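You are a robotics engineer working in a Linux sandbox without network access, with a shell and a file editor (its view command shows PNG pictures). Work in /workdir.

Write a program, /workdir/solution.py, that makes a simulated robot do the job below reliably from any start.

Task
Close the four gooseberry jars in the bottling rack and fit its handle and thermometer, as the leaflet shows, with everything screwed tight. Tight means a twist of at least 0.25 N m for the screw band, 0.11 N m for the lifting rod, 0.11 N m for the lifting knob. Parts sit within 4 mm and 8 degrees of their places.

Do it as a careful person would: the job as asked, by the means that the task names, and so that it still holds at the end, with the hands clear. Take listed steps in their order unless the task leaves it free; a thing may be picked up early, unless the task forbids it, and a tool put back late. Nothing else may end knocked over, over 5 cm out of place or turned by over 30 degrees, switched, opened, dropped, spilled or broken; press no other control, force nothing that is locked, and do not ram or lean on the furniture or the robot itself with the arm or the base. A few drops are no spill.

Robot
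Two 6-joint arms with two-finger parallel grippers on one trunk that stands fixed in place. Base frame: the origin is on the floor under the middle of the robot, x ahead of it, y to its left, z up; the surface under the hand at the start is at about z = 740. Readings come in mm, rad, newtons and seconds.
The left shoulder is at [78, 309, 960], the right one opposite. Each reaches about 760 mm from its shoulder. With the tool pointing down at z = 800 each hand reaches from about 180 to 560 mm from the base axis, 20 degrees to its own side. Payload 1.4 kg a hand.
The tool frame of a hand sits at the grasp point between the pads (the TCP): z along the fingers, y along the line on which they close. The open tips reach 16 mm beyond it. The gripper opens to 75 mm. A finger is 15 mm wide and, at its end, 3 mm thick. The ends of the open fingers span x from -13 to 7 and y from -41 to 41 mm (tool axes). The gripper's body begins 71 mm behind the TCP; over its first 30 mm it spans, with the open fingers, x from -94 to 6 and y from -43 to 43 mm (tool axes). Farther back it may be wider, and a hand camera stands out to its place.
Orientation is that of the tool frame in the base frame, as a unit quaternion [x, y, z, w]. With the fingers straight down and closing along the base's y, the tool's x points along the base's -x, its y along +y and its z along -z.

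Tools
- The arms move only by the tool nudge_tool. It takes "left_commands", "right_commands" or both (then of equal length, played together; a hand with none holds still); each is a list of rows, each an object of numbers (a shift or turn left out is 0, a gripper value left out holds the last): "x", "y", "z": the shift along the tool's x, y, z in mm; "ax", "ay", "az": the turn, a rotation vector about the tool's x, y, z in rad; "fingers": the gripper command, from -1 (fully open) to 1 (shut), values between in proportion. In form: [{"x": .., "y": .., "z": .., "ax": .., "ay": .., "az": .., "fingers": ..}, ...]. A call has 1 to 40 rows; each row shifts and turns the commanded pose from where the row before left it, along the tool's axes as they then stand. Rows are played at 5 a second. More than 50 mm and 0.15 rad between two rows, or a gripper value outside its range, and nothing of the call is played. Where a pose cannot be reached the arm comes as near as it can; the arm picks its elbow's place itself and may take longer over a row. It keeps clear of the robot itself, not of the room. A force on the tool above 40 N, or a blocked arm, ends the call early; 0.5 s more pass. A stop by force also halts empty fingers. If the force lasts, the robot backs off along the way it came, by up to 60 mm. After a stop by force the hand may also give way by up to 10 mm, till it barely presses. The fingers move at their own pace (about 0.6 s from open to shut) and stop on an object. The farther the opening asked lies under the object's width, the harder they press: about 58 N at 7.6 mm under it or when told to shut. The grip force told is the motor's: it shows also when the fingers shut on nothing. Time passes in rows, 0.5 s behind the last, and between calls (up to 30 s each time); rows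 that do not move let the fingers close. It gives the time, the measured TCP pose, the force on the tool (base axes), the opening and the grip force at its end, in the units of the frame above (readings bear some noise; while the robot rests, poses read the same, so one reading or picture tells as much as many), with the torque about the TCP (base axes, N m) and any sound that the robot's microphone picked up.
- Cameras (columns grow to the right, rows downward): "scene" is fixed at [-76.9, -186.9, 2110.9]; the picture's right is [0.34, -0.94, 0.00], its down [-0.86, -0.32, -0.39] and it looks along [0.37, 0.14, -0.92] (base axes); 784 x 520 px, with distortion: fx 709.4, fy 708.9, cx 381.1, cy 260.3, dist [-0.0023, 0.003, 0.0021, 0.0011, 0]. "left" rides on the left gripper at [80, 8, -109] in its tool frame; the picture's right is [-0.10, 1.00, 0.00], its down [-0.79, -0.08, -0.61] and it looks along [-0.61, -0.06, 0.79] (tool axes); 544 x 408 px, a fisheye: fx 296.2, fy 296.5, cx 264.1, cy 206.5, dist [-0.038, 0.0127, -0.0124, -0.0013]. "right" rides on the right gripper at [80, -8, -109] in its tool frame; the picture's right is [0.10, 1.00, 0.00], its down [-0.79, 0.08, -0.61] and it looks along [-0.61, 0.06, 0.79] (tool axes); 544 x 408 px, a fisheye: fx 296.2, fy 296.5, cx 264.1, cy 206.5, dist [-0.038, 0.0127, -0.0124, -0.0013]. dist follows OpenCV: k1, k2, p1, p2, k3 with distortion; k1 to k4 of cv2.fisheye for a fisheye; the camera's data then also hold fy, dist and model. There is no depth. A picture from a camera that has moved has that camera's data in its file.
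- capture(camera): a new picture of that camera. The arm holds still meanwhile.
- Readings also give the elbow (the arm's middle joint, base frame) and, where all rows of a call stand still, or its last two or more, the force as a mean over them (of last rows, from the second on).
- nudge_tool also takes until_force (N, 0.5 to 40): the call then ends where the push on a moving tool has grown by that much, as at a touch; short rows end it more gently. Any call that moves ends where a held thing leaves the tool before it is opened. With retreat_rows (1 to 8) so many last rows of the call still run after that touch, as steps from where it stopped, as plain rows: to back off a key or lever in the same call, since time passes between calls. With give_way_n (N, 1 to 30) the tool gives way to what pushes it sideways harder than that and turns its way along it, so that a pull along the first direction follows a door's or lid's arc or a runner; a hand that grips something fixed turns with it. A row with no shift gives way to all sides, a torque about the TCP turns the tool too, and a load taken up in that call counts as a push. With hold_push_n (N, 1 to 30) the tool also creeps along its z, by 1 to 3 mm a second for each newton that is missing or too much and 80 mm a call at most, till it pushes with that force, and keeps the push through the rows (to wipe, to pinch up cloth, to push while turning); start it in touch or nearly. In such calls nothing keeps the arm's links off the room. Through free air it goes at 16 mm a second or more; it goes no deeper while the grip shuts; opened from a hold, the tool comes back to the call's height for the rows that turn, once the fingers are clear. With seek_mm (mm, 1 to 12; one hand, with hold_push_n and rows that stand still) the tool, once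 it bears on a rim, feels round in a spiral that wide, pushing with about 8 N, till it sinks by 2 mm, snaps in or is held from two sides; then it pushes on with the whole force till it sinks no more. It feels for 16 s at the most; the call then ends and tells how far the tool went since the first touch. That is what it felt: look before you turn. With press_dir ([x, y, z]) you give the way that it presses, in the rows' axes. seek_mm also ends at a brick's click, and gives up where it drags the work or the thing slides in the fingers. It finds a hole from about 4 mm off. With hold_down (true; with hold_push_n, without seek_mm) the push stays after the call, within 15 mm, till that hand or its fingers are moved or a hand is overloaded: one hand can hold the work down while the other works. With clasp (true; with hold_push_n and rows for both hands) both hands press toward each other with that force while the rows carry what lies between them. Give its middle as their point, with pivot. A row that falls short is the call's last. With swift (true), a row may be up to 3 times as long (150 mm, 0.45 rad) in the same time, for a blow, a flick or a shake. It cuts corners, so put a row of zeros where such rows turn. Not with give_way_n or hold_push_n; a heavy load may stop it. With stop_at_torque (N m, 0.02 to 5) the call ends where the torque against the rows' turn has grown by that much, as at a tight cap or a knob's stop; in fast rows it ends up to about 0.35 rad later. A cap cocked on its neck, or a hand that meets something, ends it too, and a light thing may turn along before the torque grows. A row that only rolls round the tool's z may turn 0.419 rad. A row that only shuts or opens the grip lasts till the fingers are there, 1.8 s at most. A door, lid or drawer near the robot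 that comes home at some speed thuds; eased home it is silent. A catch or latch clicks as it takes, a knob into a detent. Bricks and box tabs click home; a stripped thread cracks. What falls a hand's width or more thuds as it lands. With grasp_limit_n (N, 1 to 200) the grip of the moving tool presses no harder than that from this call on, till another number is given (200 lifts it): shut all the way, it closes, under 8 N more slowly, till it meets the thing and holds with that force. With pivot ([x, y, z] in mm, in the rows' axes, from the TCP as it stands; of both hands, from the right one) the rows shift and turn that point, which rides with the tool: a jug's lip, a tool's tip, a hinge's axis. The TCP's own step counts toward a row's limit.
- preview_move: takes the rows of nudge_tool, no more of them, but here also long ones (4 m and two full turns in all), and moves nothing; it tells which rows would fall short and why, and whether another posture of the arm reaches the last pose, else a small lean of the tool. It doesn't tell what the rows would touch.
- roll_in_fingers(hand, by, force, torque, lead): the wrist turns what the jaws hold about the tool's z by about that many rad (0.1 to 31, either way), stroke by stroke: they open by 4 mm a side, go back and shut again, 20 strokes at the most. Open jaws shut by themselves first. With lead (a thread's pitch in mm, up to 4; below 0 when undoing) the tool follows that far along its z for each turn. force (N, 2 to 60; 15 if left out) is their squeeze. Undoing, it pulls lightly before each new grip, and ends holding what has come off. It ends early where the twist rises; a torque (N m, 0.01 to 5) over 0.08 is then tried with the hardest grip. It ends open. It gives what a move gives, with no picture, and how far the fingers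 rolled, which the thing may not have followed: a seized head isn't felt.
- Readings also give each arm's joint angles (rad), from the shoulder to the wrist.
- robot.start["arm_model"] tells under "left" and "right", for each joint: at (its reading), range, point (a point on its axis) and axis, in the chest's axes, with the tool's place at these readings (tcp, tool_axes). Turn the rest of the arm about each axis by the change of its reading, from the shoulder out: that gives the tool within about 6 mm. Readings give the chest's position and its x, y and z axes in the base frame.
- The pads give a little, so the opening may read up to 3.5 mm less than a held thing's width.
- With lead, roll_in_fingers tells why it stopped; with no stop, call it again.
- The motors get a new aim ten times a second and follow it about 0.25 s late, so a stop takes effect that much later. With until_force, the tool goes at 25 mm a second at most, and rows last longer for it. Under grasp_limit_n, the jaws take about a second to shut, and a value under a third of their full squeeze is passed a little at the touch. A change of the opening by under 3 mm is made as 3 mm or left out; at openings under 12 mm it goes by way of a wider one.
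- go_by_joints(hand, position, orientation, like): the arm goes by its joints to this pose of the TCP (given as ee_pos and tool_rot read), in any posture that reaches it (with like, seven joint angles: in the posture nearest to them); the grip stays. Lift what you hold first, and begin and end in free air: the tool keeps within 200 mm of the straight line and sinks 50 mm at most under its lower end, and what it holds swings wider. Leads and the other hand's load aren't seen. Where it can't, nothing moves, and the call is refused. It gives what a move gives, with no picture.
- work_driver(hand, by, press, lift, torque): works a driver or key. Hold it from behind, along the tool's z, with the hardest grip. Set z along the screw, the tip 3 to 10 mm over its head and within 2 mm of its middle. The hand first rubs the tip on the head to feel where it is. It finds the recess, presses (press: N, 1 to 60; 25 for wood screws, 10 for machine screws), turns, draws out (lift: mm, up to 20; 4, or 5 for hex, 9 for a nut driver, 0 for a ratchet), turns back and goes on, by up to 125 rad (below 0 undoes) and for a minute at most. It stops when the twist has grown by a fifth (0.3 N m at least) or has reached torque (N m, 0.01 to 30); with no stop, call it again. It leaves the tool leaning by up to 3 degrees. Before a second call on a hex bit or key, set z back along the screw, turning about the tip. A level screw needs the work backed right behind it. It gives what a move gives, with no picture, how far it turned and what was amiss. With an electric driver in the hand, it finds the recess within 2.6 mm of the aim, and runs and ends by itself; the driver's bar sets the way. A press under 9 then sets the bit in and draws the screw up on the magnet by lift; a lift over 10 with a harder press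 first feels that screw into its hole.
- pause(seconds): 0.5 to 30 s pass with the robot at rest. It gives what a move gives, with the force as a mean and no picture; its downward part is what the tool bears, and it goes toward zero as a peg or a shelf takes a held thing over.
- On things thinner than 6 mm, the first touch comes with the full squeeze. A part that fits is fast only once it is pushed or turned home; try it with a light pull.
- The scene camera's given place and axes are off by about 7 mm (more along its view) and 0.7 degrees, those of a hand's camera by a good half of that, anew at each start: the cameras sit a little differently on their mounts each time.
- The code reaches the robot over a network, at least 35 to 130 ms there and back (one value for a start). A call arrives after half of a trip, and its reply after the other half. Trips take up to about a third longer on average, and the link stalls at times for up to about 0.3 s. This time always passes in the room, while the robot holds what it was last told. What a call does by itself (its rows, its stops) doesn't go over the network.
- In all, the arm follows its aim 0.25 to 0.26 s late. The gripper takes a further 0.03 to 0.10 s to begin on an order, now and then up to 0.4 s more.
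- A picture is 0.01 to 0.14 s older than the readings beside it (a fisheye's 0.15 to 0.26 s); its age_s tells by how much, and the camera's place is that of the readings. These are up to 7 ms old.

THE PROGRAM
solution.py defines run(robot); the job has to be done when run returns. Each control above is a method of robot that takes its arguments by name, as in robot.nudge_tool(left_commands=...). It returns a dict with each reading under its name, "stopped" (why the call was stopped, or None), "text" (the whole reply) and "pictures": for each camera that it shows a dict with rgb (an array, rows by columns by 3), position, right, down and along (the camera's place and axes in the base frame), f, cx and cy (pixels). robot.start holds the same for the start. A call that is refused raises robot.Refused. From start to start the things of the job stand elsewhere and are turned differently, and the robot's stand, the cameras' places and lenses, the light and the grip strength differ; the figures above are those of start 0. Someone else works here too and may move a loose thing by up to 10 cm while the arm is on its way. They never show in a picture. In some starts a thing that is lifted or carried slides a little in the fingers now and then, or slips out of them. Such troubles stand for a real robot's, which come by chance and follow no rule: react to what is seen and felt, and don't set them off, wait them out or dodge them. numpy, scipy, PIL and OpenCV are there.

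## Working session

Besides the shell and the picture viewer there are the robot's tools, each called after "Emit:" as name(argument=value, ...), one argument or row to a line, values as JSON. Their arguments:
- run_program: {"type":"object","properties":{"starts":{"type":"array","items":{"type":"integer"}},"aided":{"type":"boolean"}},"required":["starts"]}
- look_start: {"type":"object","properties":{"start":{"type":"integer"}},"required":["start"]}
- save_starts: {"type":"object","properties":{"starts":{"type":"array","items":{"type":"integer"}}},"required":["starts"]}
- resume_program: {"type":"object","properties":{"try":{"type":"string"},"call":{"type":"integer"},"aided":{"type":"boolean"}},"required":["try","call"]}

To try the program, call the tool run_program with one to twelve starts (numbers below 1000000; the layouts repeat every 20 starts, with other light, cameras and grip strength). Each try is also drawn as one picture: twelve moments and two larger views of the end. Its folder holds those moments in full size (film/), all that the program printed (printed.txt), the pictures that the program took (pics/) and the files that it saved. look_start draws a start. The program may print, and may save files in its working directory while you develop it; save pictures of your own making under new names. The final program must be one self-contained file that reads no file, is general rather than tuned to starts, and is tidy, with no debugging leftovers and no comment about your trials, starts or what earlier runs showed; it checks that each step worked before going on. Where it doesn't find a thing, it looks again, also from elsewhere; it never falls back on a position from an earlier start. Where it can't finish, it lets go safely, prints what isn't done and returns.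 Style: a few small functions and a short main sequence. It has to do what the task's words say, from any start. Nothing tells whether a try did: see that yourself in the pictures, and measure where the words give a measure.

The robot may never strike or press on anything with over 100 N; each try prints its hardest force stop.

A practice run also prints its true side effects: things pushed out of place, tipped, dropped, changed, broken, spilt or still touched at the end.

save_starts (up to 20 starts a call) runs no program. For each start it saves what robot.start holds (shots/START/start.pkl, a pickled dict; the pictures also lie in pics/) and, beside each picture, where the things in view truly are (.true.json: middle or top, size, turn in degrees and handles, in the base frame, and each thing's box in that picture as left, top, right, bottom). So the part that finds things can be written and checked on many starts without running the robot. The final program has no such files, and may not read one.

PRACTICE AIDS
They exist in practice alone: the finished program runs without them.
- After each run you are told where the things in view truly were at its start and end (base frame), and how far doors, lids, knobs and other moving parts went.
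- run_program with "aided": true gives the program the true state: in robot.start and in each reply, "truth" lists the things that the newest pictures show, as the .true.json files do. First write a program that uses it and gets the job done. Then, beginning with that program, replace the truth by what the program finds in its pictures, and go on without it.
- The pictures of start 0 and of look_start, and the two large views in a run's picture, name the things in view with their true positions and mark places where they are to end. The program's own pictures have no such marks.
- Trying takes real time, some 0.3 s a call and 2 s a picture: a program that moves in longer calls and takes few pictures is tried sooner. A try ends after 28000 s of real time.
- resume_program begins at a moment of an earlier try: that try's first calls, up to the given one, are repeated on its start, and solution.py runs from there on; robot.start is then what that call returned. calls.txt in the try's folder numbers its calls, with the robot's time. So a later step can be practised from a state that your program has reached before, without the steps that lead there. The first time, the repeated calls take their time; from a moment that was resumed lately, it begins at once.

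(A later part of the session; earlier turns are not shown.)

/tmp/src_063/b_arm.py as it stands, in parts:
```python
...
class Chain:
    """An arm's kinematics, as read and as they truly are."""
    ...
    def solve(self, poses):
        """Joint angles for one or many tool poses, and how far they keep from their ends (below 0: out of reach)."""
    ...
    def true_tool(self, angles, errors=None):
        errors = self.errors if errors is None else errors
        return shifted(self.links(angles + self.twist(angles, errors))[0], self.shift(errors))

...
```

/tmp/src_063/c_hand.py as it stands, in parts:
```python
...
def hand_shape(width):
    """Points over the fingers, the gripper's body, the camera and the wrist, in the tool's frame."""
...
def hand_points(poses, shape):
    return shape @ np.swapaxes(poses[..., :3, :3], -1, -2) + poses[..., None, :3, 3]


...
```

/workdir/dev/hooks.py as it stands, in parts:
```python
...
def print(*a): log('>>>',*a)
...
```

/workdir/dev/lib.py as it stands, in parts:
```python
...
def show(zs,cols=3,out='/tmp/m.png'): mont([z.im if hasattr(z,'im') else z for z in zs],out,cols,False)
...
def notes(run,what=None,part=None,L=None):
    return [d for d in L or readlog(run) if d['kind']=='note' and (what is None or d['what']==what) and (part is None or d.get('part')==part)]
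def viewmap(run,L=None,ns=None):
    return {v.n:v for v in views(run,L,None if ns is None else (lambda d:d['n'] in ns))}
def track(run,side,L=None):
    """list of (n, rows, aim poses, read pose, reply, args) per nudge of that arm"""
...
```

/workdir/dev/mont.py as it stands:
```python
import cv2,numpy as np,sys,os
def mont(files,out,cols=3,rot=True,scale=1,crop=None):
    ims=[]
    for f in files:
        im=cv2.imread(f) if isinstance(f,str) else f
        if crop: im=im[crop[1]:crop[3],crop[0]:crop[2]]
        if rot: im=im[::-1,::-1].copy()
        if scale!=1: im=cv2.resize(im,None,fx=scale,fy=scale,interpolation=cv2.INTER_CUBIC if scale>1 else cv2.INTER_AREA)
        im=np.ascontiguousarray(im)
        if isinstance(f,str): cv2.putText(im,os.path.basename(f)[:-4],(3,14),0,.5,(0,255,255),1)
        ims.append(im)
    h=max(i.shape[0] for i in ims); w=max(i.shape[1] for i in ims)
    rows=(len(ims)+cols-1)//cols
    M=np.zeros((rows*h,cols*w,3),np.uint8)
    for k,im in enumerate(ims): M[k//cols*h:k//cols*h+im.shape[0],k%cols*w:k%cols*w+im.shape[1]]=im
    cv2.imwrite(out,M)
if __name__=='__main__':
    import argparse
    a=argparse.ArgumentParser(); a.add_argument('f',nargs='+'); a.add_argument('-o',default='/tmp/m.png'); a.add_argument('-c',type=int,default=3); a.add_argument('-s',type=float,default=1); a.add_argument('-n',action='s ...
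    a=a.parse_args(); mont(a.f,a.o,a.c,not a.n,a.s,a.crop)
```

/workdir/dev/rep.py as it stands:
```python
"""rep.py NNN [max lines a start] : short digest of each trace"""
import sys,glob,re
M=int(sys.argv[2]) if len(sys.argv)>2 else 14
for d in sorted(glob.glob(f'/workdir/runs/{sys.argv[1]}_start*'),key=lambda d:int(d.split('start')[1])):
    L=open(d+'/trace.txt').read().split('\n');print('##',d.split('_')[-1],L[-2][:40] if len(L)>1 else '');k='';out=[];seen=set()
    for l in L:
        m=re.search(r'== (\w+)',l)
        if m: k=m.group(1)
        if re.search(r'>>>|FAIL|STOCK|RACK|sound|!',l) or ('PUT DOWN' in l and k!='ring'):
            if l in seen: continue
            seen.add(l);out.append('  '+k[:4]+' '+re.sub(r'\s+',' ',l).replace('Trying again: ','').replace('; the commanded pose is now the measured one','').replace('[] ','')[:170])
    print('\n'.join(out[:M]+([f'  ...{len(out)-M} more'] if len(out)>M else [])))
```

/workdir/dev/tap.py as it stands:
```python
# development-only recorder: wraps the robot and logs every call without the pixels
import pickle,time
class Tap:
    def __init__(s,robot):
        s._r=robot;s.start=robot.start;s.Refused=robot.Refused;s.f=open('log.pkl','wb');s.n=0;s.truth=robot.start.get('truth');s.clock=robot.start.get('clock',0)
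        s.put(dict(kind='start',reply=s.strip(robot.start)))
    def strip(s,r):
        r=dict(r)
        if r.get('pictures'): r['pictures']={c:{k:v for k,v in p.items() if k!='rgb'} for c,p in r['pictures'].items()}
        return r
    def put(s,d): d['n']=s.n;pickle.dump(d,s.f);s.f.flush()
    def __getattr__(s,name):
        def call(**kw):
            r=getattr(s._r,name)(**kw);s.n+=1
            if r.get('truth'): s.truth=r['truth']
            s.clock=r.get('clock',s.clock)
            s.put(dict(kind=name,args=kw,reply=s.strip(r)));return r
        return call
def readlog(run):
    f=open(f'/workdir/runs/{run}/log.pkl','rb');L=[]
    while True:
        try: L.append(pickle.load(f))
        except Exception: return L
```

```bash
cd /workdir && awk '/== thermometer/{f=1} f' runs/064_start66/trace.txt | cut -c1-210 | head -90; grep -m1 'rack ' runs/064_start66/trace.txt | cut -c1-400
```

```text
 880  1560 == thermometer cpu 281
 884  1566 inspect thermometer l [557.8 489.6 749.5] lean 0.0 yaw -0 moved [ 1.2  3.3 -1.6] score 0.33 elbow 1.14 1.05 truth[560.0, 486.0, 821.0]750.0 y-90.0 t0
 884  1566   leg l hold 0 cost 0.8 to [550.1 134.  748. ]
 886  1568   refine [-0.   0.1  0.1][-0.  0. -0.] score 0.22 share 0.57 truth[560.0, 486.0, 821.0]750.0 y-90.0 t0
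 886  1568   refine [0.1 0.1 0.1][ 0.  0. -0.] score 0.23 share 0.59 truth[560.0, 486.0, 821.0]750.0 y-90.0 t0
 891  1574   at l pitch 25 [-0.3  0.1 -1. ][-0.1  0.1  0.3] F [-5.3 -3.2 -2. ]
 893  1575   load w 15.8 pad [-0.5 -0.1  9.6] [ 0.  -0.1 -0.3][ 0.1  4.7 -0.1] share 0.56 truth[560.0, 487.0, 822.0]750.0 y-90.0 t1
 897  1582   load w 15.8 pad [-0.5  0.1  9.6] [ 0.   0.1 -0. ][ 0.  -0.1 -0. ] share 0.49 truth[551.0, 127.0, 914.0]842.0 y-135.0 t4
 897  1582   rack [-1.3 -0.4 -0. ][ 0.   0.  -0.1] share 1.00 count 3
 897  1582   aim [548.6 134.1 747.7] [-1.4  0.2 -0.3] share 1.00
 901  1588    press 34 from [ 0.6  1.2 49.4] to [ 3.4  0.1 41.1] F [ 0.9 -0.4  3.1] w 15.8
 905  1592    press 34 from [ 0.4  1.  45.5] to [-1.2  0.7 36.2] F [-0.3  0.2  0.3] w 15.8
 906  1595    press -3 from [-1.2  0.7 36.2] to [ 0.  -0.2 -0.1] F [0.7 0.6 1.2] w 15.8
 910  1598   seated 0.36 [ 0.2 -0.1  0.4] truth[553.0, 130.0, 819.0]748.0 y-133.0 t0
 910  1598 == rod cpu 283
 914  1607 inspect rod l [408.6 491.1 751.2] lean 0.0 yaw 0 moved [-0.4  2.1 -0.4] score 0.3 elbow 1.38 1.37 
 914  1607   leg l hold 0 cost 0.1 to [475.2 142.7 767. ]
 916  1610   refine [ 0.1 -0.2 -0.1][0. 0. 0.] score 0.16 share 0.65 
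 916  1610   refine [ 0.  -0.2 -0. ][0. 0. 0.] score 0.19 share 0.64 
 920  1615   at l pitch 10 [-0.2  0.   1. ][ 0.1 -0.1  0.1] F [0.  0.8 0.2]
 922  1616   load w 19.1 pad [ 0.6  0.2 10.8] [-0.   0.2 -0. ][-0.2  0.5  0. ] share 0.69 
 926  1622   load w 19.1 pad [ 0.4  0.1 10.9] [-0.1 -0.   0.1][ 0.2 -0.6 -0. ] share 0.72 
 926  1622   rack [ 0.7  0.2 -0.3][-0.  0. -0.] share 1.00 count 86
 926  1622   aim [476.  143.  766.4] [ 0.8  0.2 -0.6] share 1.00
 930  1627    press 9 from [-1.2  0.4 11.8] to [1.  1.3 8.1] F [ 0.8 -0.1 -0.8] w 19.1
 931  1628    press 6 from [1.  1.3 8.1] to [0.6 1.2 7.6] F [2.2 0.1 0.3] w 19.1
 932  1629    press 4 from [0.6 1.2 7.6] to [0.2 1.3 7.3] F [1.4 0.  2.4] w 19.1
 933  1631    press 2 from [0.2 1.3 7.3] to [0.2 1.3 7.3] F [ 0.8 -0.2  2.6] w 19.1
 937  1634    press 9 from [ 0.   0.7 11.7] to [-0.2  0.2 10.6] F [-0.1  0.1 -0.6] w 19.1
 938  1636    press 6 from [-0.2  0.2 10.6] to [ 0.4 -0.3  7.8] F [ 0.1 -0.1 -0.8] w 19.1
 939  1637    press 4 from [ 0.4 -0.3  7.8] to [ 0.4 -0.3  7.3] F [1.  0.3 1.1] w 19.1
 940  1638    press 2 from [ 0.4 -0.3  7.3] to [ 0.5 -0.4  7.3] F [ 0.3 -0.7  2.7] w 19.1
 944  1642    press 9 from [ 1.6 -0.6 14.4] to [ 1.6 -0.7 11.3] F [ 1.5  0.1 -1.9] w 19.1
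 945  1643    press 6 from [ 1.6 -0.7 11.3] to [ 0.7 -0.2  7.9] F [ 3.2 -0.6 -0.5] w 19.1
 946  1644    press 4 from [ 0.7 -0.2  7.9] to [ 1.1 -0.5  6.7] F [ 1.2 -1.3 -0.8] w 19.1
 947  1645    press 2 from [ 1.1 -0.5  6.7] to [ 0.5 -0.2  5.3] F [-0.1 -0.5 -1.3] w 19.1
 948  1647    press -1 from [ 0.5 -0.2  5.3] to [ 0.9 -0.2  1. ] F [-0.6  1.7 -1.8] w 19.1
 949  1648    press -4 from [ 0.9 -0.2  1. ] to [ 0.9 -0.2  1. ] F [0.6 1.1 1.2] w 19.1
 950  1649    press -7 from [ 0.9 -0.2  1. ] to [ 0.9 -0.2  0.9] F [0.5 1.  3.2] w 19.1
 953  1653   stroke l pitch 10 n 21
 955  1656   seated 0.37 [-0.6  1.2  0.2] 
1045  1861   let go w 33.7
1048  1864   strokes 150:-0.6/0.06 150:-0.6/0.02 150:-0.1/0.07 150:-0.2/-0.02 150:-0.3/0.05 150:-0.5/0.07 150:-0.5/0.09 150:-0.6/0.06 150:-0.9/0.04 150:-0.8/0.02 150:-1.3/0.07 150:-0.5/0.02 150:-0.2/0.09 150:-0
1048  1864 == knob cpu 287
1052  1902 inspect knob l [680.  148.6 779.4] lean 108.0 yaw -13 moved [ 2.9 -8.2 -2.4] score 0.22 elbow 0.86 1.10 
1052  1902   leg l hold 1 cost 6.4 to [388.7 -28.7 775. ]
1054  1932   refine [-0.4  0.2  0.1][ 0.3  1.2 -0.6] score 0.16 share 0.31 
1054  1932   refine [0.  0.2 0. ][ 0.  0. -0.] score 0.17 share 0.25 
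1057  1935 >>> Trying again: the left hand has met something on its way down.
1061  1966 inspect knob l [691.2 143.4 780.2] lean 125.4 yaw -15 moved [ 9.  -4.3 -4.7] score 0.23 elbow 1.04 0.84 
1061  1966   leg l hold 1 cost 8.0 to [388.7 -28.7 775. ]
1063  1998   refine [ 0.1 -0.3 -0.5][ 0.4  0.5 -0.1] score 0.16 share 0.30 
1063  1998   refine [-0.5 -0.2 -0.1][0. 0. 0.] score 0.16 share 0.32 
1067  2004 >>> Trying again: the left hand has met something on its way down.
1071  2039 inspect knob l [712.6 143.4 780.3] lean 120.2 yaw -10 moved [23.8  1.2  2.2] score 0.23 elbow 0.97 0.71 
1071  2039   leg l hold 1 cost 8.4 to [388.7 -28.7 775. ]
1073  2070   refine [ 0.   0.1 -0. ][-0.1  0.  -0.1] score 0.13 share 0.30 
1073  2070   refine [-0.2  0.6 -0.3][-0. -0. -0.] score 0.16 share 0.26 
1077  2075 >>> Trying again: the left hand has met something on its way down.
1081  2107 inspect knob l [721.6 142.7 778.8] lean 108.2 yaw -16 moved [ 9.1 -3.9  2.7] score 0.24 elbow 1.00 1.19 
1081  2107   leg l hold 1 cost 9.2 to [388.7 -28.7 775. ]
1083  2141   refine [ 0.8 -0.7 -0.4][-0.   0.8 -1.7] score 0.18 share 0.30 
1083  2141   refine [ 0.2  0.7 -0.2][-0. -0. -0.] score 0.17 share 0.33 
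1087  2146 >>> Trying again: the left hand has met something on its way down.
1091  2178 inspect knob l [733.  144.1 782. ] lean 115.0 yaw -16 moved [9.6 1.9 1.7] score 0.21 elbow 0.88 1.09 
1091  2178   leg l hold 1 cost 9.5 to [340.  175.9 775. ]
1093  2214   refine [-0.8 -0.4 -0.2][ 0.1  1.2 -1.6] score 0.02 share 0.33 
1093  2214   refine [-0.1 -0.1 -0.1][-0. -0. -0.] score 0.02 share 0.24 
1100  2222   at l pitch 145 [ 2.2 -0.6  4.3][-0.1 -0.8 -0.2] F [-0.9  1.   2.3]
1101  2224   let go w 0.0
1104  2228 >>> Trying again: the fingers did not get the knob.
1140  2275 inspect knob l [378.7 423.2 739.8] lean 0.0 yaw -0 moved [-3.5 -1.3  7.8] score 0.36 elbow 1.92 1.72 
1140  2275   leg l hold 0 cost 0.2 to [475.2 142.7 876. ]
1142  2279   refine [ 0.   0.  -0.1][ 0. -0. -0.] score 0.22 share 0.43 
1142  2279   refine [-0.2  1.4  0.1][-0. -0. -0.] score 0.29 share 0.59 
1146  2284   at l pitch 10 [-0.6 -0.1 -0.2][-0.2  0.2  0. ] F [-0.4  0.3  0.7]
1148  2286   load w 38.3 pad [0.3 0.2 9.6] [0.3 0.2 0.2][ 0.1 -0.3 -0. ] share 0.57 
1152  2292   load w 37.4 pad [0.2 0.2 9.6] [-0.1 -0.  -0. ][-0.   0.1  0. ] share 0.16 
1152  2292   rack [ 1.1 -1.   0.1][0. 0. 0.] share 0.05 count 5
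1154  2294   load w 37.4 pad [0.1 0.  9.5] [-0.1 -0.1 -0.1][-0.  0.  0.] share 0.22 
1156  2298   load w 38.2 pad [ 0.  -0.  19.5] [-0. -0. 10.][-0.  0.  0.] share 0.20 
1156  2298 >>> Trying again: the rack is not to be seen.
1159  2306   load w 39.1 pad [-0.6 -0.1 19. ] [-0.6 -0.1 -0.6][ 0.  -0.2 -0. ] share 0.30 
1161  2309 >>> Trying again: the left hand has met something on its way down.
1164  2313   load w 38.0 pad [ 0.  -0.1 21. ] [0.6 0.1 2.1][-0.   0.3  0. ] share 0.46 
1166  2316 >>> Trying again: the left hand has met something on its way down.
1168  2322    ! left stopped in row 6 (left hand): the held thing left the tool; the commanded pose is now the measured one [] [] [290.6  75.5 816.4]
1168  2322 >>> Trying again: the left hand was stopped on its way.
1173  2330 inspect knob l [269.3  84.6 764.3] lean 5.7 yaw 0 moved [-22.3  10.4  13.9] score 0.28 elbow 1.97 1.79 
1173  2330   leg l hold 0 cost 0.2 to [475.2 142.7 876. ]
  66   142 rack [475.2 142.7] -6.7 cpu 100 rin(409,339,0) rin(484,339,0) rin(333,339,0) rin(558,339,0) lid(409,414,0) lid(484,414,0) lid(349,482,0) lid(488,529,0) ban(410,-131,0) ban(330,-131,0) ban(490,-131,0) ban(569,-130,0) jar(580,-220,0) jar(303,228,0) jar(513,-17,0) jar(380,-223,0) the(557,486,0) rod(409,489,0) kno(691,144,137)
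```

View /workdir/runs/064_start66/film.png

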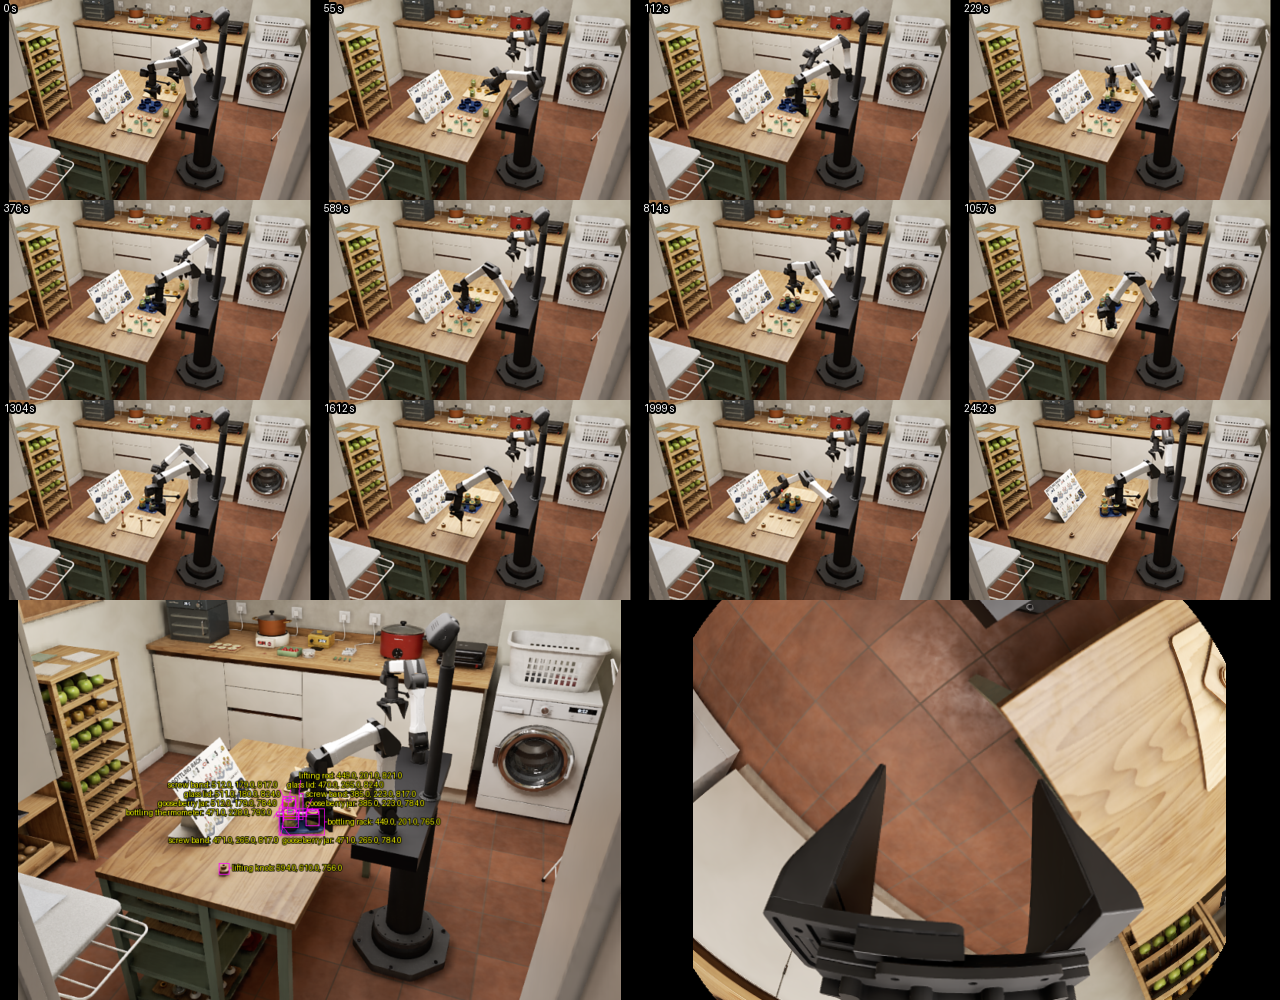

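```bash
cd /workdir && grep -m1 'rack ' runs/064_start67/trace.txt | cut -c1-400; awk '$1>=170 && $1<=232' runs/064_start67/trace.txt | cut -c1-200; echo; awk '$1>=395 && $1<=452' runs/064_start69/trace.txt | cut -c1-200
```

```text
  66   146 rack [506.7  65.9] 4.3 cpu 65 rin(459,240,0) rin(533,240,0) rin(384,241,0) rin(608,239,0) lid(459,315,0) lid(534,316,0) lid(650,321,0) lid(667,463,0) ban(357,-6,0) ban(537,-228,0) ban(457,-229,0) ban(614,-227,0) jar(713,-138,1) jar(617,-133,0) jar(378,-133,0) jar(508,-37,79) the(609,390,0) rod(459,390,0) kno(510,395,0)
 170   363    press 12 from [-1.7 -1.1 21.5] to [-1.3 -0.8  9. ] F [ 0.4  0.6 -2.6] w 52.2
 171   365    press -3 from [-1.3 -0.8  9. ] to [-1.1 -0.7  2.3] F [-0.7 -1.8  1.9] w 52.1
 172   366    press -7 from [-1.1 -0.7  2.3] to [-1.2 -0.8  1.7] F [-1.  -2.1  4.7] w 52.1
 176   370   seated 0.38 [ 0.1 -2.   0.6] truth[465.0, 11.0, 784.0]748.0 y-28.0 t0
 176   370 == jar cpu 140
 180   377 inspect jar r [ 709.5 -139.8  736.9] lean 0.8 yaw 16 moved [-3.  -1.4 -1.3] score 0.3 elbow 1.07 0.90 truth[716.0, -142.0, 776.0]740.0 y46.0 t0
 180   377   leg r hold 0 cost 4.1 to [456.  109.5 748. ]
 182   383   refine [ 0.4 -0.2 -0.3][-0.1  1.1  0.3] score 0.11 share 0.46 truth[716.0, -142.0, 776.0]740.0 y46.0 t0
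 182   383   refine [ 0.7 -0.3 -0. ][ 0.  0. -0.] score 0.12 share 0.46 truth[716.0, -142.0, 776.0]740.0 y46.0 t0
 185   388 >>> Trying again: the right hand has met something on its way down.
 189   395 inspect FAIL jar [ 711.  -140.2  766.6] [0.15, array([ 729.3, -148.8,  753. ]), 3] 
 189   395 >>> Trying again: the jar is not where it was.
 223   437 STOCK jar(778,-154,0)
 227   451 inspect jar r [ 773.7 -157.   735.8] lean 1.3 yaw 18 moved [-3.9 -3.  -2.4] score 0.29 elbow 0.88 0.85 truth[782.0, -159.0, 776.0]740.0 y48.0 t0
 227   451 >>> Trying again: no hand can take the jar.
 231   459 inspect jar r [ 776.1 -157.4  735.3] lean 1.1 yaw 18 moved [ 2.3 -0.4 -0.5] score 0.41 elbow 0.83 0.76 truth[782.0, -159.0, 776.0]740.0 y48.0 t0
 231   459 >>> Trying again: no hand can take the jar.

 395   724   seated 0.57 [ 0.6 -1.4  0.7] truth[384.0, 22.0, 820.0]818.0 y175.0 t0
 395   724 == ring cpu 183
 399   737 inspect ring l [557.9 231.4 762.3] lean 0.0 yaw 0 moved [ 0.1 -1.   0.9] score 0.57 elbow 1.24 1.23 truth[560.0, 235.0, 764.0]762.0 y-90.0 t0
 399   737   leg l hold 1 cost 3.2 to [340. 360. 750.]
 401   744   refine [ 0.1 -0.1 -0. ][0. 0. 0.] score 0.30 share 0.74 truth[560.0, 235.0, 764.0]762.0 y-90.0 t0
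 401   744   refine [ 0.8 -0.5 -0.2][-0.  0.  0.] score 0.33 share 0.88 truth[560.0, 235.0, 764.0]762.0 y-90.0 t0
 408   751   at l pitch 35 [-1.1  0.9 -1.8][ 0.1  0.  -0. ] F [ 0.7 -1.3  0.3]
 410   754    ! left stopped in row 5 (left hand): the held thing left the tool; the commanded pose is now the measured one [] [] [548.3 206.  788.3]
 410   754   let go w 0.0
 413   757 >>> Trying again: the fingers did not get the ring.
 417   766 inspect FAIL ring [558.8 230.8 764.1] [0.12, array([562.4, 237.4, 750. ]), 0] 
 417   766 >>> Trying again: the ring is not where it was.
 449   801 STOCK 
 449   801 >>> Trying again: no ring is to be seen.
```

```bash
cd /workdir && cat dev/lib.py; awk '$1>=195 && $1<=345' runs/064_start71/trace.txt | cut -c1-200 | grep -v refine
```

```text
import os
os.environ.setdefault('OMP_NUM_THREADS','1');os.environ.setdefault('OPENBLAS_NUM_THREADS','1')
import glob,pickle,sys,json,time
for _f in sorted(glob.glob('/workdir/src/[a-y]_*.py')): exec(compile(open(_f).read(),_f,'exec'))
cv2.setNumThreads(1)
np.set_printoptions(precision=2,suppress=True,linewidth=200)
from mont import mont
from tap import Tap,readlog
def load(run): return pickle.load(open(f'/workdir/runs/{run}/log.pkl','rb'))
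_look=Arm.look
def _look2(self):
    v=_look(self)
    if isinstance(self.robot,Tap):
        v.n=self.robot.n
        self.robot.put(dict(kind='view',side=self.side,pose=v.pose,tool=v.tool,angles=v.angles,width=float(self.width),errors=self.chain.errors,mount=self.chain.true_mount(),tag=getattr(self.robot,'tag','') if 'tag' in self.robot.__dict__ else ''))
    return v
Arm.look=_look2
def picfiles(run):
    return [f for f in sorted(glob.glob(f'/workdir/runs/{run}/pics/*.png'),key=lambda f:int(os.path.basename(f).split('_')[0])) if not os.path.basename(f).startswith('000')]
def views(run,L=None,only=None):
    L=L or readlog(run);out=[];files=picfiles(run);k=-1;CH={h:Chain(L[0]['reply'],h) for h in('left','right')}
    ncap=sum(d['kind']=='capture' for d in L);files=files[len(files)-ncap:]
    for i,d in enumerate(L):
        if d['kind']=='capture': k+=1;c=d
        if d['kind']=='view' and (only is None or only(d)):
            p=dict(c['reply']['pictures'][d['side']]);assert d['side'] in files[k],(files[k],d['side'])
            p['rgb']=cv2.imread(files[k])[...,::-1]
            v=View(p,CH[d['side']],d['angles']);v.__dict__.update({k:d[k] for k in('pose','tool','angles','width','errors','tag','n','side','mount')});v.file=files[k];v.raw=p['rgb'];v.truth=c['reply'].get('truth');hide_hand(v,v.width);out.append(v)
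    return out
def resumed(robot,run,upto=10**9):
    L=readlog(run);now=robot.start;print('resume keys',[k for k in now if not k.startswith(('left','right'))])
    robot=Tap(robot);robot.start=L[0]['reply'];A={h:Arm(robot,h) for h in('left','right')}
    robot.f.seek(0);robot.f.truncate();robot.put(L[0])
    for d in L:
        if d['n']>upto: break
        if d['kind']=='view': A[d['side']].chain.errors=d['errors']
    r=robot.pause(seconds=.5)
    for a in A.values(): a.note(r);a.aim=a.read
    return robot,A,L
class Zoom:
    """upright pinhole crop of a view about a 3D point; half = half width in mm at the point"""
    def __init__(s,v,point,half=45,size=560,gamma=1,up=UP):
        point=np.asarray(point,float);z=unit(point-v.eye);x=np.cross(z,up)
        if np.linalg.norm(x)<.15: x=-v.pose[:3,0]-z*(z@-v.pose[:3,0])
        x=unit(x);y=np.cross(z,x);s.R=np.c_[x,y,z];s.eye=v.eye;s.f=size/2/half*np.linalg.norm(point-v.eye);s.c=size/2;s.v=v
        g=np.stack(np.meshgrid(np.arange(size),np.arange(size)),-1)
        px=v.pixels(s.eye+s.rays(g)*100)
        im=cv2.remap(np.ascontiguousarray(v.raw),np.float32(px),None,cv2.INTER_CUBIC)
        if gamma!=1: im=np.uint8(255*(im/255.)**gamma)
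        s.im=np.ascontiguousarray(im[...,::-1])
    def rays(s,g):
        g=np.asarray(g,float);return unit(np.concatenate([(g-s.c)/s.f,np.ones(g.shape[:-1]+(1,))],-1))@s.R.T
    def px(s,P):
        l=(np.asarray(P,float)-s.eye)@s.R;return l[...,:2]/l[...,2:]*s.f+s.c
    def dots(s,P,col=(0,0,255),r=1):
        for p in s.px(np.reshape(P,(-1,3))):
            if np.abs(p).max()<5000: cv2.circle(s.im,tuple(np.round(p*16).astype(int).tolist()),int(r*16),col,-1,cv2.LINE_AA,4)
        return s
    def ring(s,pose,r,z,col=(0,0,255),n=36): return s.dots(carry(pose,compass(n)*r+z*UP),col)
    def text(s,t): cv2.putText(s.im,str(t),(3,14),0,.5,(0,0,255),1);return s
def show(zs,cols=3,out='/tmp/m.png'): mont([z.im if hasattr(z,'im') else z for z in zs],out,cols,False)
def tri(eyes,rays):
    A=sum(np.eye(3)-np.outer(r,r) for r in rays);b=sum((np.eye(3)-np.outer(r,r))@e for e,r in zip(eyes,rays));P=np.linalg.solve(A,b)
    return P,[np.linalg.norm(np.cross(P-e,r)) for e,r in zip(eyes,rays)]
def drawn(v,kind,T,half=40,size=400,gamma=1,centre=None,reach=2):
    z=Zoom(v,carry(T,[0,0,kind.stack[:,1:].mean() if centre is None else centre]),half,size,gamma)
    e=kind.outline(carry(inverse(T),v.eye));e,px,n,w=find_edges(v,T,e,reach);p0=v.pixels(carry(T,e.points));ok=(w>.3)&(np.abs(((px-p0)*n).sum(1))<.8)
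    z.dots(carry(T,e.points[ok]),(255,0,0),1.3).dots(carry(T,e.points[~ok]),(0,0,255),1.3);return z
KD={k.name:k for k in KINDS+(POCKET,TUBE,STUD,FLATS)}
def notes(run,what=None,part=None,L=None):
    return [d for d in L or readlog(run) if d['kind']=='note' and (what is None or d['what']==what) and (part is None or d.get('part')==part)]
def viewmap(run,L=None,ns=None):
    return {v.n:v for v in views(run,L,None if ns is None else (lambda d:d['n'] in ns))}
def track(run,side,L=None):
    """list of (n, rows, aim poses, read pose, reply, args) per nudge of that arm"""
    L=L or readlog(run);rd=lambda r:frame(r[side+'_ee_pos'],Rotation.from_quat(r[side+'_tool_rot']).as_matrix());aim=rd(L[0]['reply']);out=[]
    for d in L:
        if d['kind']=='nudge_tool' and side+'_commands' in d['args']:
            aims=[aim]
            for row in d['args'][side+'_commands']:
                s=[row.get(k,0) for k in ROW_KEYS];aim=aim@frame(s[:3],turn(s[3:]));aims.append(aim)
            r=d['reply'];out.append((d['n'],np.array(aims),rd(r),r,d['args']))
            if r['stopped'] or 'out of reach' in r['text']: aim=rd(r)
    return out
def revive(v):
    if v.rgb is None:
        v.raw=cv2.imread(v.file)[...,::-1];v.rgb=cv2.GaussianBlur(np.float32(v.raw),(0,0),0.6);v.free=np.unpackbits(v.free).reshape(v.rgb.shape[:2]) if v.free.ndim==1 else v.free
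    return v
 196   382 inspect ring r [382.5  38.4 740.7] lean 0.0 yaw -0 moved [ 3.1 -0.6 -3. ] score 0.53 elbow 1.31 1.30 truth[381.0, 35.0, 742.0]740.0 y-104.0 t0
 196   382   leg r hold 0 cost 1.5 to [ 568.3 -114.3  818. ]
 203   390   at r pitch 20 [-0.1  0.8  2. ][0.  0.  0.2] F [ 0.3 -1.2  4.1]
 205   392   load w 3.5 pad [  6.4 -19.3  17.2] [ 1.6 -0.   0.2][ 0.4 -0.4 -0. ] share 0.55 truth[379.0, 35.0, 742.0]740.0 y-113.0 t0
 208   398    ! right stopped in row 16 (right hand): the held thing left the tool; the commanded pose is now the measured one [] [] [560.3 -96.7 869.1]
 208   398 >>> Trying again: the right hand was stopped on its way.
 213   406   RACK found [0. 0. 0.][0. 0. 0.] [np.float64(0.3), np.float64(0.93), np.float64(0.4), np.float64(0.35)]
 217   413 inspect FAIL ring [ 567.1 -114.6  752. ] [0.08, array([ 569.9, -116.7,  762. ]), 0] truth[566.0, -118.0, 820.0]818.0 y-145.0 t0
 217   413 >>> Trying again: the ring is not where it was.
 250   451 STOCK rin(685,125,51)
 255   486 inspect ring l [467.3 118.4 761.7] lean 0.0 yaw -0 moved [ 0.7 -1.3 -0. ] score 0.53 elbow 1.35 1.09 truth[466.0, 117.0, 764.0]762.0 y-83.0 t0
 255   486   leg l hold 2 cost 3.0 to [380.  40. 750.]
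 263   500   at l pitch 35 [-0.2 -0.4 -0.9][-0.1  0.2 -0.1] F [ 1.2 -0.5 -0.4]
 266   508   load w 5.5 pad [  1.6 -11.3  24.2] [0.3 0.  0.2][-0.  0. -0.] share 0.27 truth[467.0, 112.0, 773.0]768.0 y-82.0 t6
 270   512   load w 5.5 pad [  1.7 -11.2  24.4] [0.1 0.  0.1][-0.   0.1 -0. ] share 0.28 truth[376.0, 34.0, 778.0]772.0 y-111.0 t7
 273   516    press -5 from [ 0.1 -0.7  7.9] to [-0.9 -0.3 -4.2] F [-1.7 -0.3 -0.4] w 5.5
 274   518    press -10 from [-0.9 -0.3 -4.2] to [-0.5 -0.8 -5.4] F [-1.2  0.5  2.1] w 5.5
 277   521   PUT DOWN ring [379.5  39.2 746.7] lean 0
 282   534 inspect ring r [375.9  35.7 744.2] lean 3.4 yaw -30 moved [-3.6 -3.6 -0.5] score 0.54 elbow 1.29 1.30 truth[376.0, 34.0, 742.0]740.0 y-112.0 t0
 282   534   leg r hold 0 cost 0.8 to [ 568.3 -114.3  818. ]
 292   546   at r pitch 20 [-0.5 -0.7  5.8][-0.2  0.1  0. ] F [-1.3 -1.5  8.7]
 293   548   let go w 0.6
 296   552 >>> Trying again: the fingers did not get the ring.
 300   557 inspect ring r [376.8  36.8 741.1] lean 0.0 yaw -0 moved [ 0.7  0.7 -1.8] score 0.54 elbow 1.34 1.34 truth[376.0, 34.0, 742.0]740.0 y-112.0 t0
 300   557   leg r hold 0 cost 1.5 to [ 568.3 -114.3  818. ]
 310   566   at r pitch 20 [0.5 0.2 0.8][ 0.1 -0.  -0.1] F [-1.8 -1.2  2. ]
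 312   569   load w 3.5 pad [  7.2 -19.2  16.7] [2.5 0.1 0.6][-0.1 -0.4  0. ] share 0.55 truth[377.0, 32.0, 742.0]740.0 y-119.0 t0
 315   574    ! right stopped in row 10 (right hand): the held thing left the tool; the commanded pose is now the measured one [] [] [487.2 -22.2 867.6]
 315   574 >>> Trying again: the right hand was stopped on its way.
 320   583   RACK found [0. 0. 0.][0. 0. 0.] [np.float64(0.32), np.float64(0.91), np.float64(0.34), np.float64(0.29)]
 324   588 inspect FAIL ring [499.9 -36.4 752.1] [0.07, array([480.9, -30. , 744. ]), 27] 
 324   588 >>> Trying again: the ring is not where it was.
```

```bash
cd /workdir && python dev/rep.py 064 60 | awk '/## start75/{f=1} /## start76/{f=0} f' | tail -8; awk '$1>=535 && $1<=607' runs/064_start64/trace.txt | cut -c1-170 | head -32; awk '$1>=900 && $1<=945' runs/064_start64/trace.txt | cut -c1-170 | grep -v refine | head -24
```

```text
  jar  343 724 PUT DOWN jar [364.2 -2.6 776.5] lean 2
  jar  361 749 ! left stopped in row 4 (left hand): the held thing left the tool [361.3 6.4 858.5]
  jar  361 749 >>> the left hand was stopped on its way.
  ring  422 856 >>> the left hand has met something on its way down.
  ring  477 958 >>> the left hand has met something on its way down.
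  ring  492 991 >>> the fingers did not get the ring.
  knob 1235 2281 PUT DOWN knob [460. 363.9 770.1] lean 104
  knob 1381 2598 >>> All done.
 535   950   load w 23.3 pad [-0.4  0.2 10.9] [-0.3 -0.   0.1][ 0.   0.3 -0. ] share 0.78 truth[455.0, 5.0, 860.0]849.0 y59.0 t1
 535   950   rack [ 0.4 -2.4 -0.1][-0.   0.   0.1] share 1.00 count 46
 535   950   aim [453.9  -6.  810.3] [-1.6 -0.4 -2.7] share 0.93
 539   955    press 0 from [-0.2  0.6 11.8] to [-0.2 -0.8  5.4] F [ 2.3 -1.3  2.8] w 23.3
 543   960    press 0 from [-0.6 -0.1 13.1] to [ 0.8 -0.9  5. ] F [ 1.1 -0.6  4.8] w 23.3
 547   964    press 0 from [-0.5  1.  11.5] to [-0.6  1.2  5.3] F [ 1.9 -1.4  4.2] w 23.3
 551   968    press 0 from [-0.6  0.6 11.3] to [ 1.6 -1.   7.8] F [ 2.3 -1.2  4.2] w 23.3
 555   973    press 0 from [-0.2 -0.3 12.4] to [ 0.4 -0.8  7.3] F [ 1.5 -1.2  5.1] w 23.3
 559   978    press 0 from [ 0.4 -0.8 14.5] to [ 0.9 -0.4  7.8] F [ 2.7 -2.3  5. ] w 23.3
 563   982    press 0 from [-0.8  0.6 13.4] to [ 1.1 -0.8  7.5] F [ 0.3 -1.5  4.1] w 23.3
 567   986    press 0 from [-0.7 -0.3 11.3] to [ 1.8 -1.8  7.3] F [2.1 1.  3.9] w 23.3
 571   991    press 0 from [-0.7 -0.2 12.6] to [-0.6 -0.4  7.3] F [ 1.9 -2.7  4.3] w 23.3
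 575   995    press 0 from [-1.3  1.5 10.4] to [-0.7  0.5  9.1] F [-0.9  0.9  2. ] w 23.3
 579  1000    press 0 from [-1.   0.1 13.8] to [ 0.5 -0.3  6.4] F [-0.1  0.2  2.6] w 23.3
 583  1004    press 0 from [-1.   0.2 11.9] to [-0.4 -0.1  9.5] F [ 1.4 -0.9  5.5] w 23.3
 587  1009    press 0 from [ 0.   0.8 12.6] to [-0.   0.8  6.5] F [ 1.9 -2.   5. ] w 23.3
 591  1014    press 0 from [ 0.1 -0.8 13.5] to [-0.7 -0.1  9.6] F [ 1.1 -1.4  3.6] w 23.3
 595  1018    press 0 from [-1.4  0.2 12.9] to [ 0.8 -1.9  6. ] F [-2.3  1.1  1.8] w 23.3
 596  1020 >>> Trying again: the lid does not go in.
 599  1025   load w 23.3 pad [-1.3  0.2 10.5] [-0.9 -0.  -0.4][ 0.   0.2 -0. ] share 0.66 truth[555.0, 133.0, 794.0]780.0 y77.0 t6
 602  1029    press -5 from [0.1 0.9 9.1] to [-0.2  1.  -3.7] F [ 4.  -1.9  0.7] w 23.3
 603  1030    press -10 from [-0.2  1.  -3.7] to [-0.7  0.4 -9.4] F [-2.4  0.9 -0.2] w 23.3
 604  1032    press -15 from [-0.7  0.4 -9.4] to [  0.   -0.1 -11.9] F [-0.1 -0.3  1.6] w 23.3
 607  1035   PUT DOWN lid [560.  119.9 750.1] lean 0
 900  1376 >>> Trying again: the lid does not go in.
 903  1381   load w 22.9 pad [-1.3  0.2 12.4] [-0.1 -0.   0.1][-0.   0.2  0. ] share 0.80 truth[556.0, 133.0, 794.0]783.0 y82.0 t0
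 906  1385    press -5 from [-1.9 -0.5  6.8] to [-1.8 -0.4 -4.4] F [-0.4  0.3 -0.3] w 22.9
 907  1386    press -10 from [-1.8 -0.4 -4.4] to [-2.2 -0.3 -9.9] F [-1.6  0.3  0.2] w 22.9
 908  1388    press -15 from [-2.2 -0.3 -9.9] to [ -1.8  -0.3 -13.2] F [-4.2  0.9  0.3] w 22.9
 911  1391   PUT DOWN lid [558.1 119.7 748.8] lean 0
 915  1397 inspect lid l [560.1 119.1 734.3] lean 3.0 yaw 0 moved [ 1.9 -1.3 -2.5] score 0.27 elbow 1.31 0.88 truth[556.0, 131.0, 751.0]740.0 y81.0 t0
 915  1397   leg l hold 0 cost 0.1 to [455.3  -6.5 811.3]
 923  1406   at l pitch 10 [-0.9  0.5  0.3][-0.1 -0.1  0. ] F [-3.2  1.5  2.6]
 925  1408   load w 23.3 pad [ 0.8  0.2 12.1] [0.3 0.2 0.2][ 0. -0. -0.] share 0.23 truth[557.0, 131.0, 752.0]739.0 y81.0 t4
 929  1414   load w 23.3 pad [ 0.8  0.3 12.1] [-0.1  0.1  0. ][ 0.  -0.1 -0. ] share 0.34 truth[455.0, 1.0, 861.0]849.0 y65.0 t3
 929  1414   rack [ 2.1 -2.8  0.1][-0.  0.  0.] share 0.98 count 45
 929  1414   aim [456.7  -7.6 812.1] [ 1.2 -2.  -0.9] share 0.93
 933  1419    press 0 from [-1.4 -0.2 11.2] to [-0.9  1.5 -0. ] F [-5.3  3.8 -1.1] w 23.3
 934  1420    press -3 from [-0.9  1.5 -0. ] to [-0.5  0.8 -0.6] F [-2.8  2.8  2. ] w 23.3
 938  1424   seated 0.34 [ 1.3 -1.4  0.1] truth[458.0, 2.0, 826.0]813.0 y66.0 t4
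 938  1424 == lid cpu 231
 942  1434 inspect lid l [435.  301.3 749.3] lean 0.0 yaw 0 moved [-0.2 -0.2 -0.7] score 0.35 elbow 1.50 2.09 truth[435.0, 309.0, 761.0]750.0 y-90.0 t0
 942  1434   leg l hold 0 cost 0.0 to [456.   88.9 813. ]
```

```bash
cd /workdir && sed -n 60,104p src/a_geo.py | grep -A6 'def over' ; cat > /tmp/a.py <<'EOF'
from lib import *
run='064_start67';L=readlog(run)
for d in L:
    if 178<=d['n']<=190 and 'reply' in d:
        r=d['reply'];t=[x['centre'] for x in r.get('truth') or [] if 'jar' in x['name'] and x['centre'][0]>680]
        print(d['n'],d['kind'],r.get('clock'),r.get('right_ee_pos'),r.get('right_contact_force'),r.get('right_gripper_width'),t,len(d['args'].get('right_commands',[])))
V=viewmap(run,L,range(178,190));print(V.keys())
show([cv2.imread(v.file) for v in V.values()],3)
EOF
dev/py /tmp/a.py
```

```text
def over(pose, height):
    """A tool pose drawn back upward, in the plane between its fingers, by one height or by many."""
    return shifted(pose, np.multiply.outer(height, unit(UP - pose[2, 1] * pose[:3, 1])))


def compass(count, offset=0.0):
    """Level unit vectors all round."""
178 capture None None None None [[716.0, -142.0, 776.0]] 0
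179 nudge_tool 377.0 [682.4, -130.1, 827.8] [-2.9, -1.8, 0.4] 75.0 [[716.0, -142.0, 776.0]] 12
180 capture None None None None [[716.0, -142.0, 776.0]] 0
181 nudge_tool 383.0 [712.1, -147.1, 844.9] [-0.6, 0.1, 1.3] 72.0 [[716.0, -142.0, 776.0]] 13
182 capture None None None None [[716.0, -142.0, 776.0]] 0
183 nudge_tool 384.8 [714.5, -147.0, 808.0] [-1.6, -0.2, -0.5] 72.0 [[716.0, -142.0, 776.0]] 5
184 nudge_tool 386.1 [713.9, -147.6, 798.6] [-1.7, 0.2, 1.2] 72.0 [[716.0, -142.0, 776.0]] 4
185 nudge_tool 387.8 [714.9, -147.7, 824.0] [0.7, -0.1, -1.1] 72.0 [[716.0, -142.0, 776.0]] 5
186 nudge_tool 391.6 [663.1, -180.3, 844.7] [0.8, -0.3, 0.4] 75.0 [[782.0, -159.0, 776.0]] 15
187 capture None None None None [[782.0, -159.0, 776.0]] 0
188 nudge_tool 394.6 [679.0, -132.9, 822.0] [0.1, 0.1, 0.0] 75.0 [[782.0, -159.0, 776.0]] 11
189 capture None None None None [[782.0, -159.0, 776.0]] 0
190 nudge_tool 401.8 [238.6, -481.4, 973.6] [1.9, -1.7, 1.8] 75.0 [[782.0, -159.0, 776.0]] 19
dict_keys([178, 180, 182, 187, 189])
```

View /tmp/m.png

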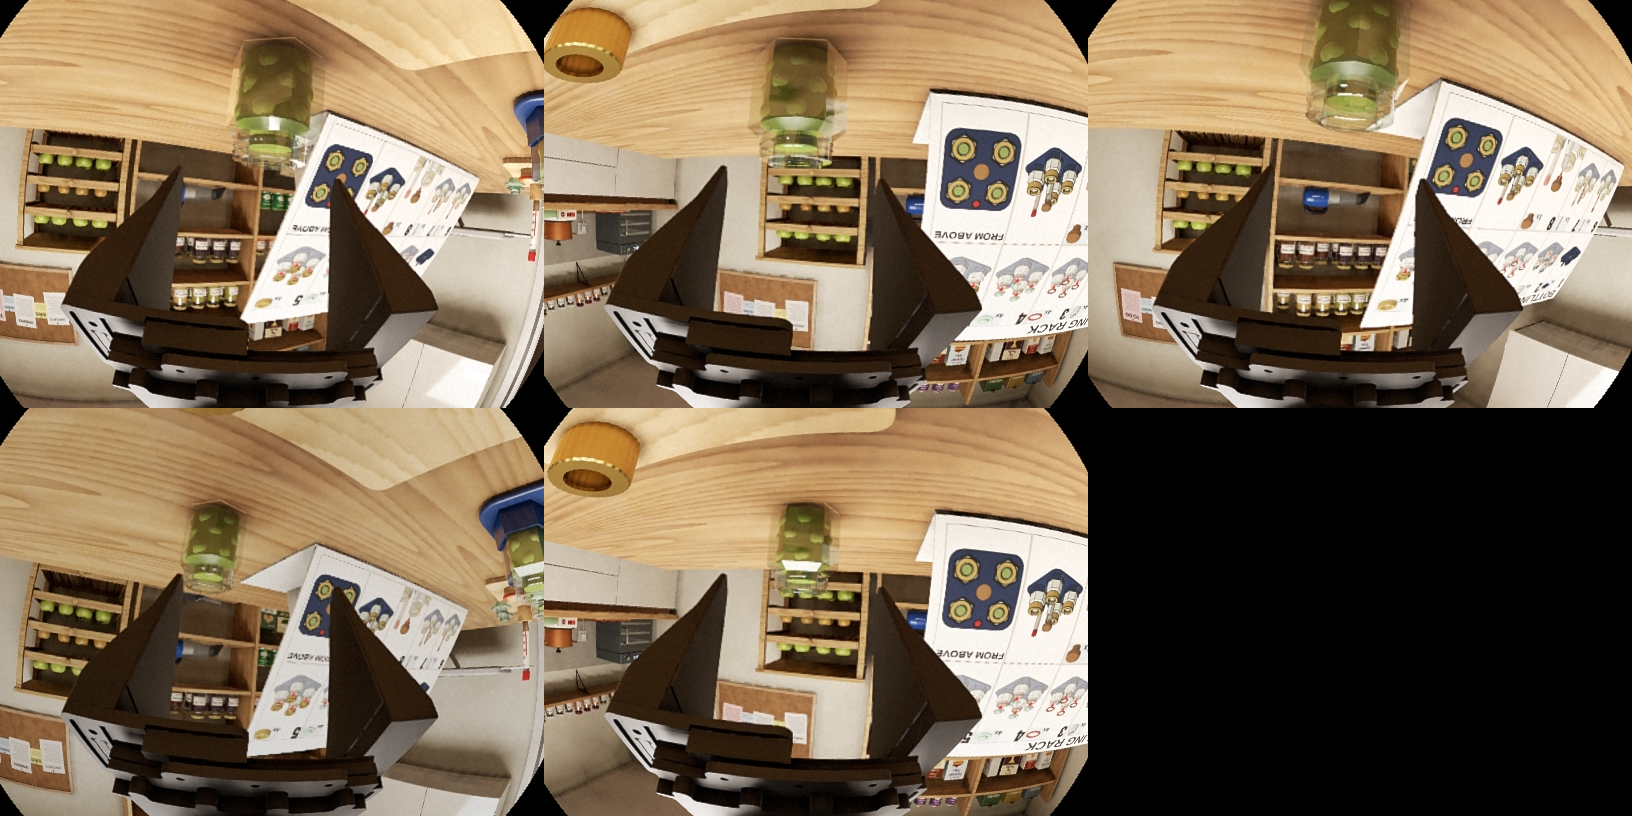

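```bash
cd /workdir && cat > /tmp/a.py <<'EOF'
from lib import *
run='064_start67';L=readlog(run)
v=[d for d in L if d['kind']=='view' and d['n']==182][0]
ch=Chain(L[0]['reply'],'right');ch.errors=v['errors']
T=lambda p:ch.true_tool(ch.solve(p)[0])
for n,aims,rd,r,args in track(run,'right',L):
    if 181<=n<=186:
        P=T(rd);pts=hand_points(P,hand_shape(72));lo=pts[pts[:,2].argsort()[:2]]
        print(n,'aim',T(aims[-1])[:3,3],'is',P[:3,3],'z',P[:3,2],'x',P[:3,0],'low',lo.ravel(),r['right_contact_force'],np.round(r['right_joint angles'],2))
for d in notes(run,L=L):
    if 176<=d['n']<=183 and 'pose' in d: print(d['what'],d['pose'][:3,3])
for d in L:
    if 183<=d['n']<=186 and 'reply' in d: print(d['n'],list(d['reply']['pictures']),d['reply']['text'][:100].replace('\n','|'))
EOF
dev/py /tmp/a.py; grep -h 'met something' runs/06[0-4]*/trace.txt | wc -l
```

```text
181 aim [ 708.02 -142.92  840.26] is [ 706.56 -142.52  844.75] z [ 0.75  0.22 -0.63] x [-0.61 -0.17 -0.78] low [ 725.11 -177.32  830.21  724.39 -174.82  830.21] [-0.6, 0.1, 1.3] [0.21 1.18 0.   0.75 0.34 1.5  0.05]
183 aim [ 710.69 -143.22  805.57] is [ 709.09 -142.39  807.69] z [ 0.73  0.22 -0.64] x [-0.62 -0.18 -0.77] low [ 727.69 -177.05  792.9   726.95 -174.56  792.92] [-1.6, -0.2, -0.5] [0.21 1.26 0.   0.73 0.3  1.49 0.04]
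184 aim [ 708.35 -143.87  793.02] is [ 708.54 -142.98  798.28] z [ 0.73  0.22 -0.65] x [-0.62 -0.18 -0.76] low [ 727.06 -177.68  783.47  726.32 -175.19  783.48] [-1.7, 0.2, 1.2] [0.21 1.28 0.   0.72 0.3  1.49 0.04]
185 aim [ 712.75 -143.11  831.95] is [ 709.49 -143.09  823.65] z [ 0.73  0.22 -0.65] x [-0.62 -0.18 -0.76] low [ 728.   -177.8   808.87  727.27 -175.3   808.88] [0.7, -0.1, -1.1] [0.21 1.24 0.   0.69 0.35 1.49 0.04]
186 aim [ 659.7  -176.66  841.4 ] is [ 659.57 -175.88  844.72] z [ 0.58  0.31 -0.76] x [-0.66 -0.36 -0.66] low [ 646.28 -139.28  828.91  647.51 -141.57  828.92] [0.8, -0.3, 0.4] [ 0.14  1.06  0.    0.88  0.54  1.33 -0.18]
seated [463.98  14.88 749.62]
inspect [ 709.47 -139.76  736.88]
refine [ 709.3  -139.99  736.62]
refine [ 710.03 -140.27  736.59]
183 [] clock: 384.8|left_ee_pos: [230.6, 483.2, 972.9]|left_tool_rot: [-0.192, 0.981, 0.029, 0.017]|left_co
184 [] clock: 386.1|left_ee_pos: [230.6, 483.2, 972.9]|left_tool_rot: [-0.192, 0.981, 0.029, 0.017]|left_co
185 [] clock: 387.8|left_ee_pos: [230.6, 483.2, 972.9]|left_tool_rot: [-0.192, 0.981, 0.029, 0.017]|left_co
186 [] clock: 391.6|left_ee_pos: [230.5, 483.2, 972.9]|left_tool_rot: [-0.192, 0.981, 0.029, 0.017]|left_co
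98
```

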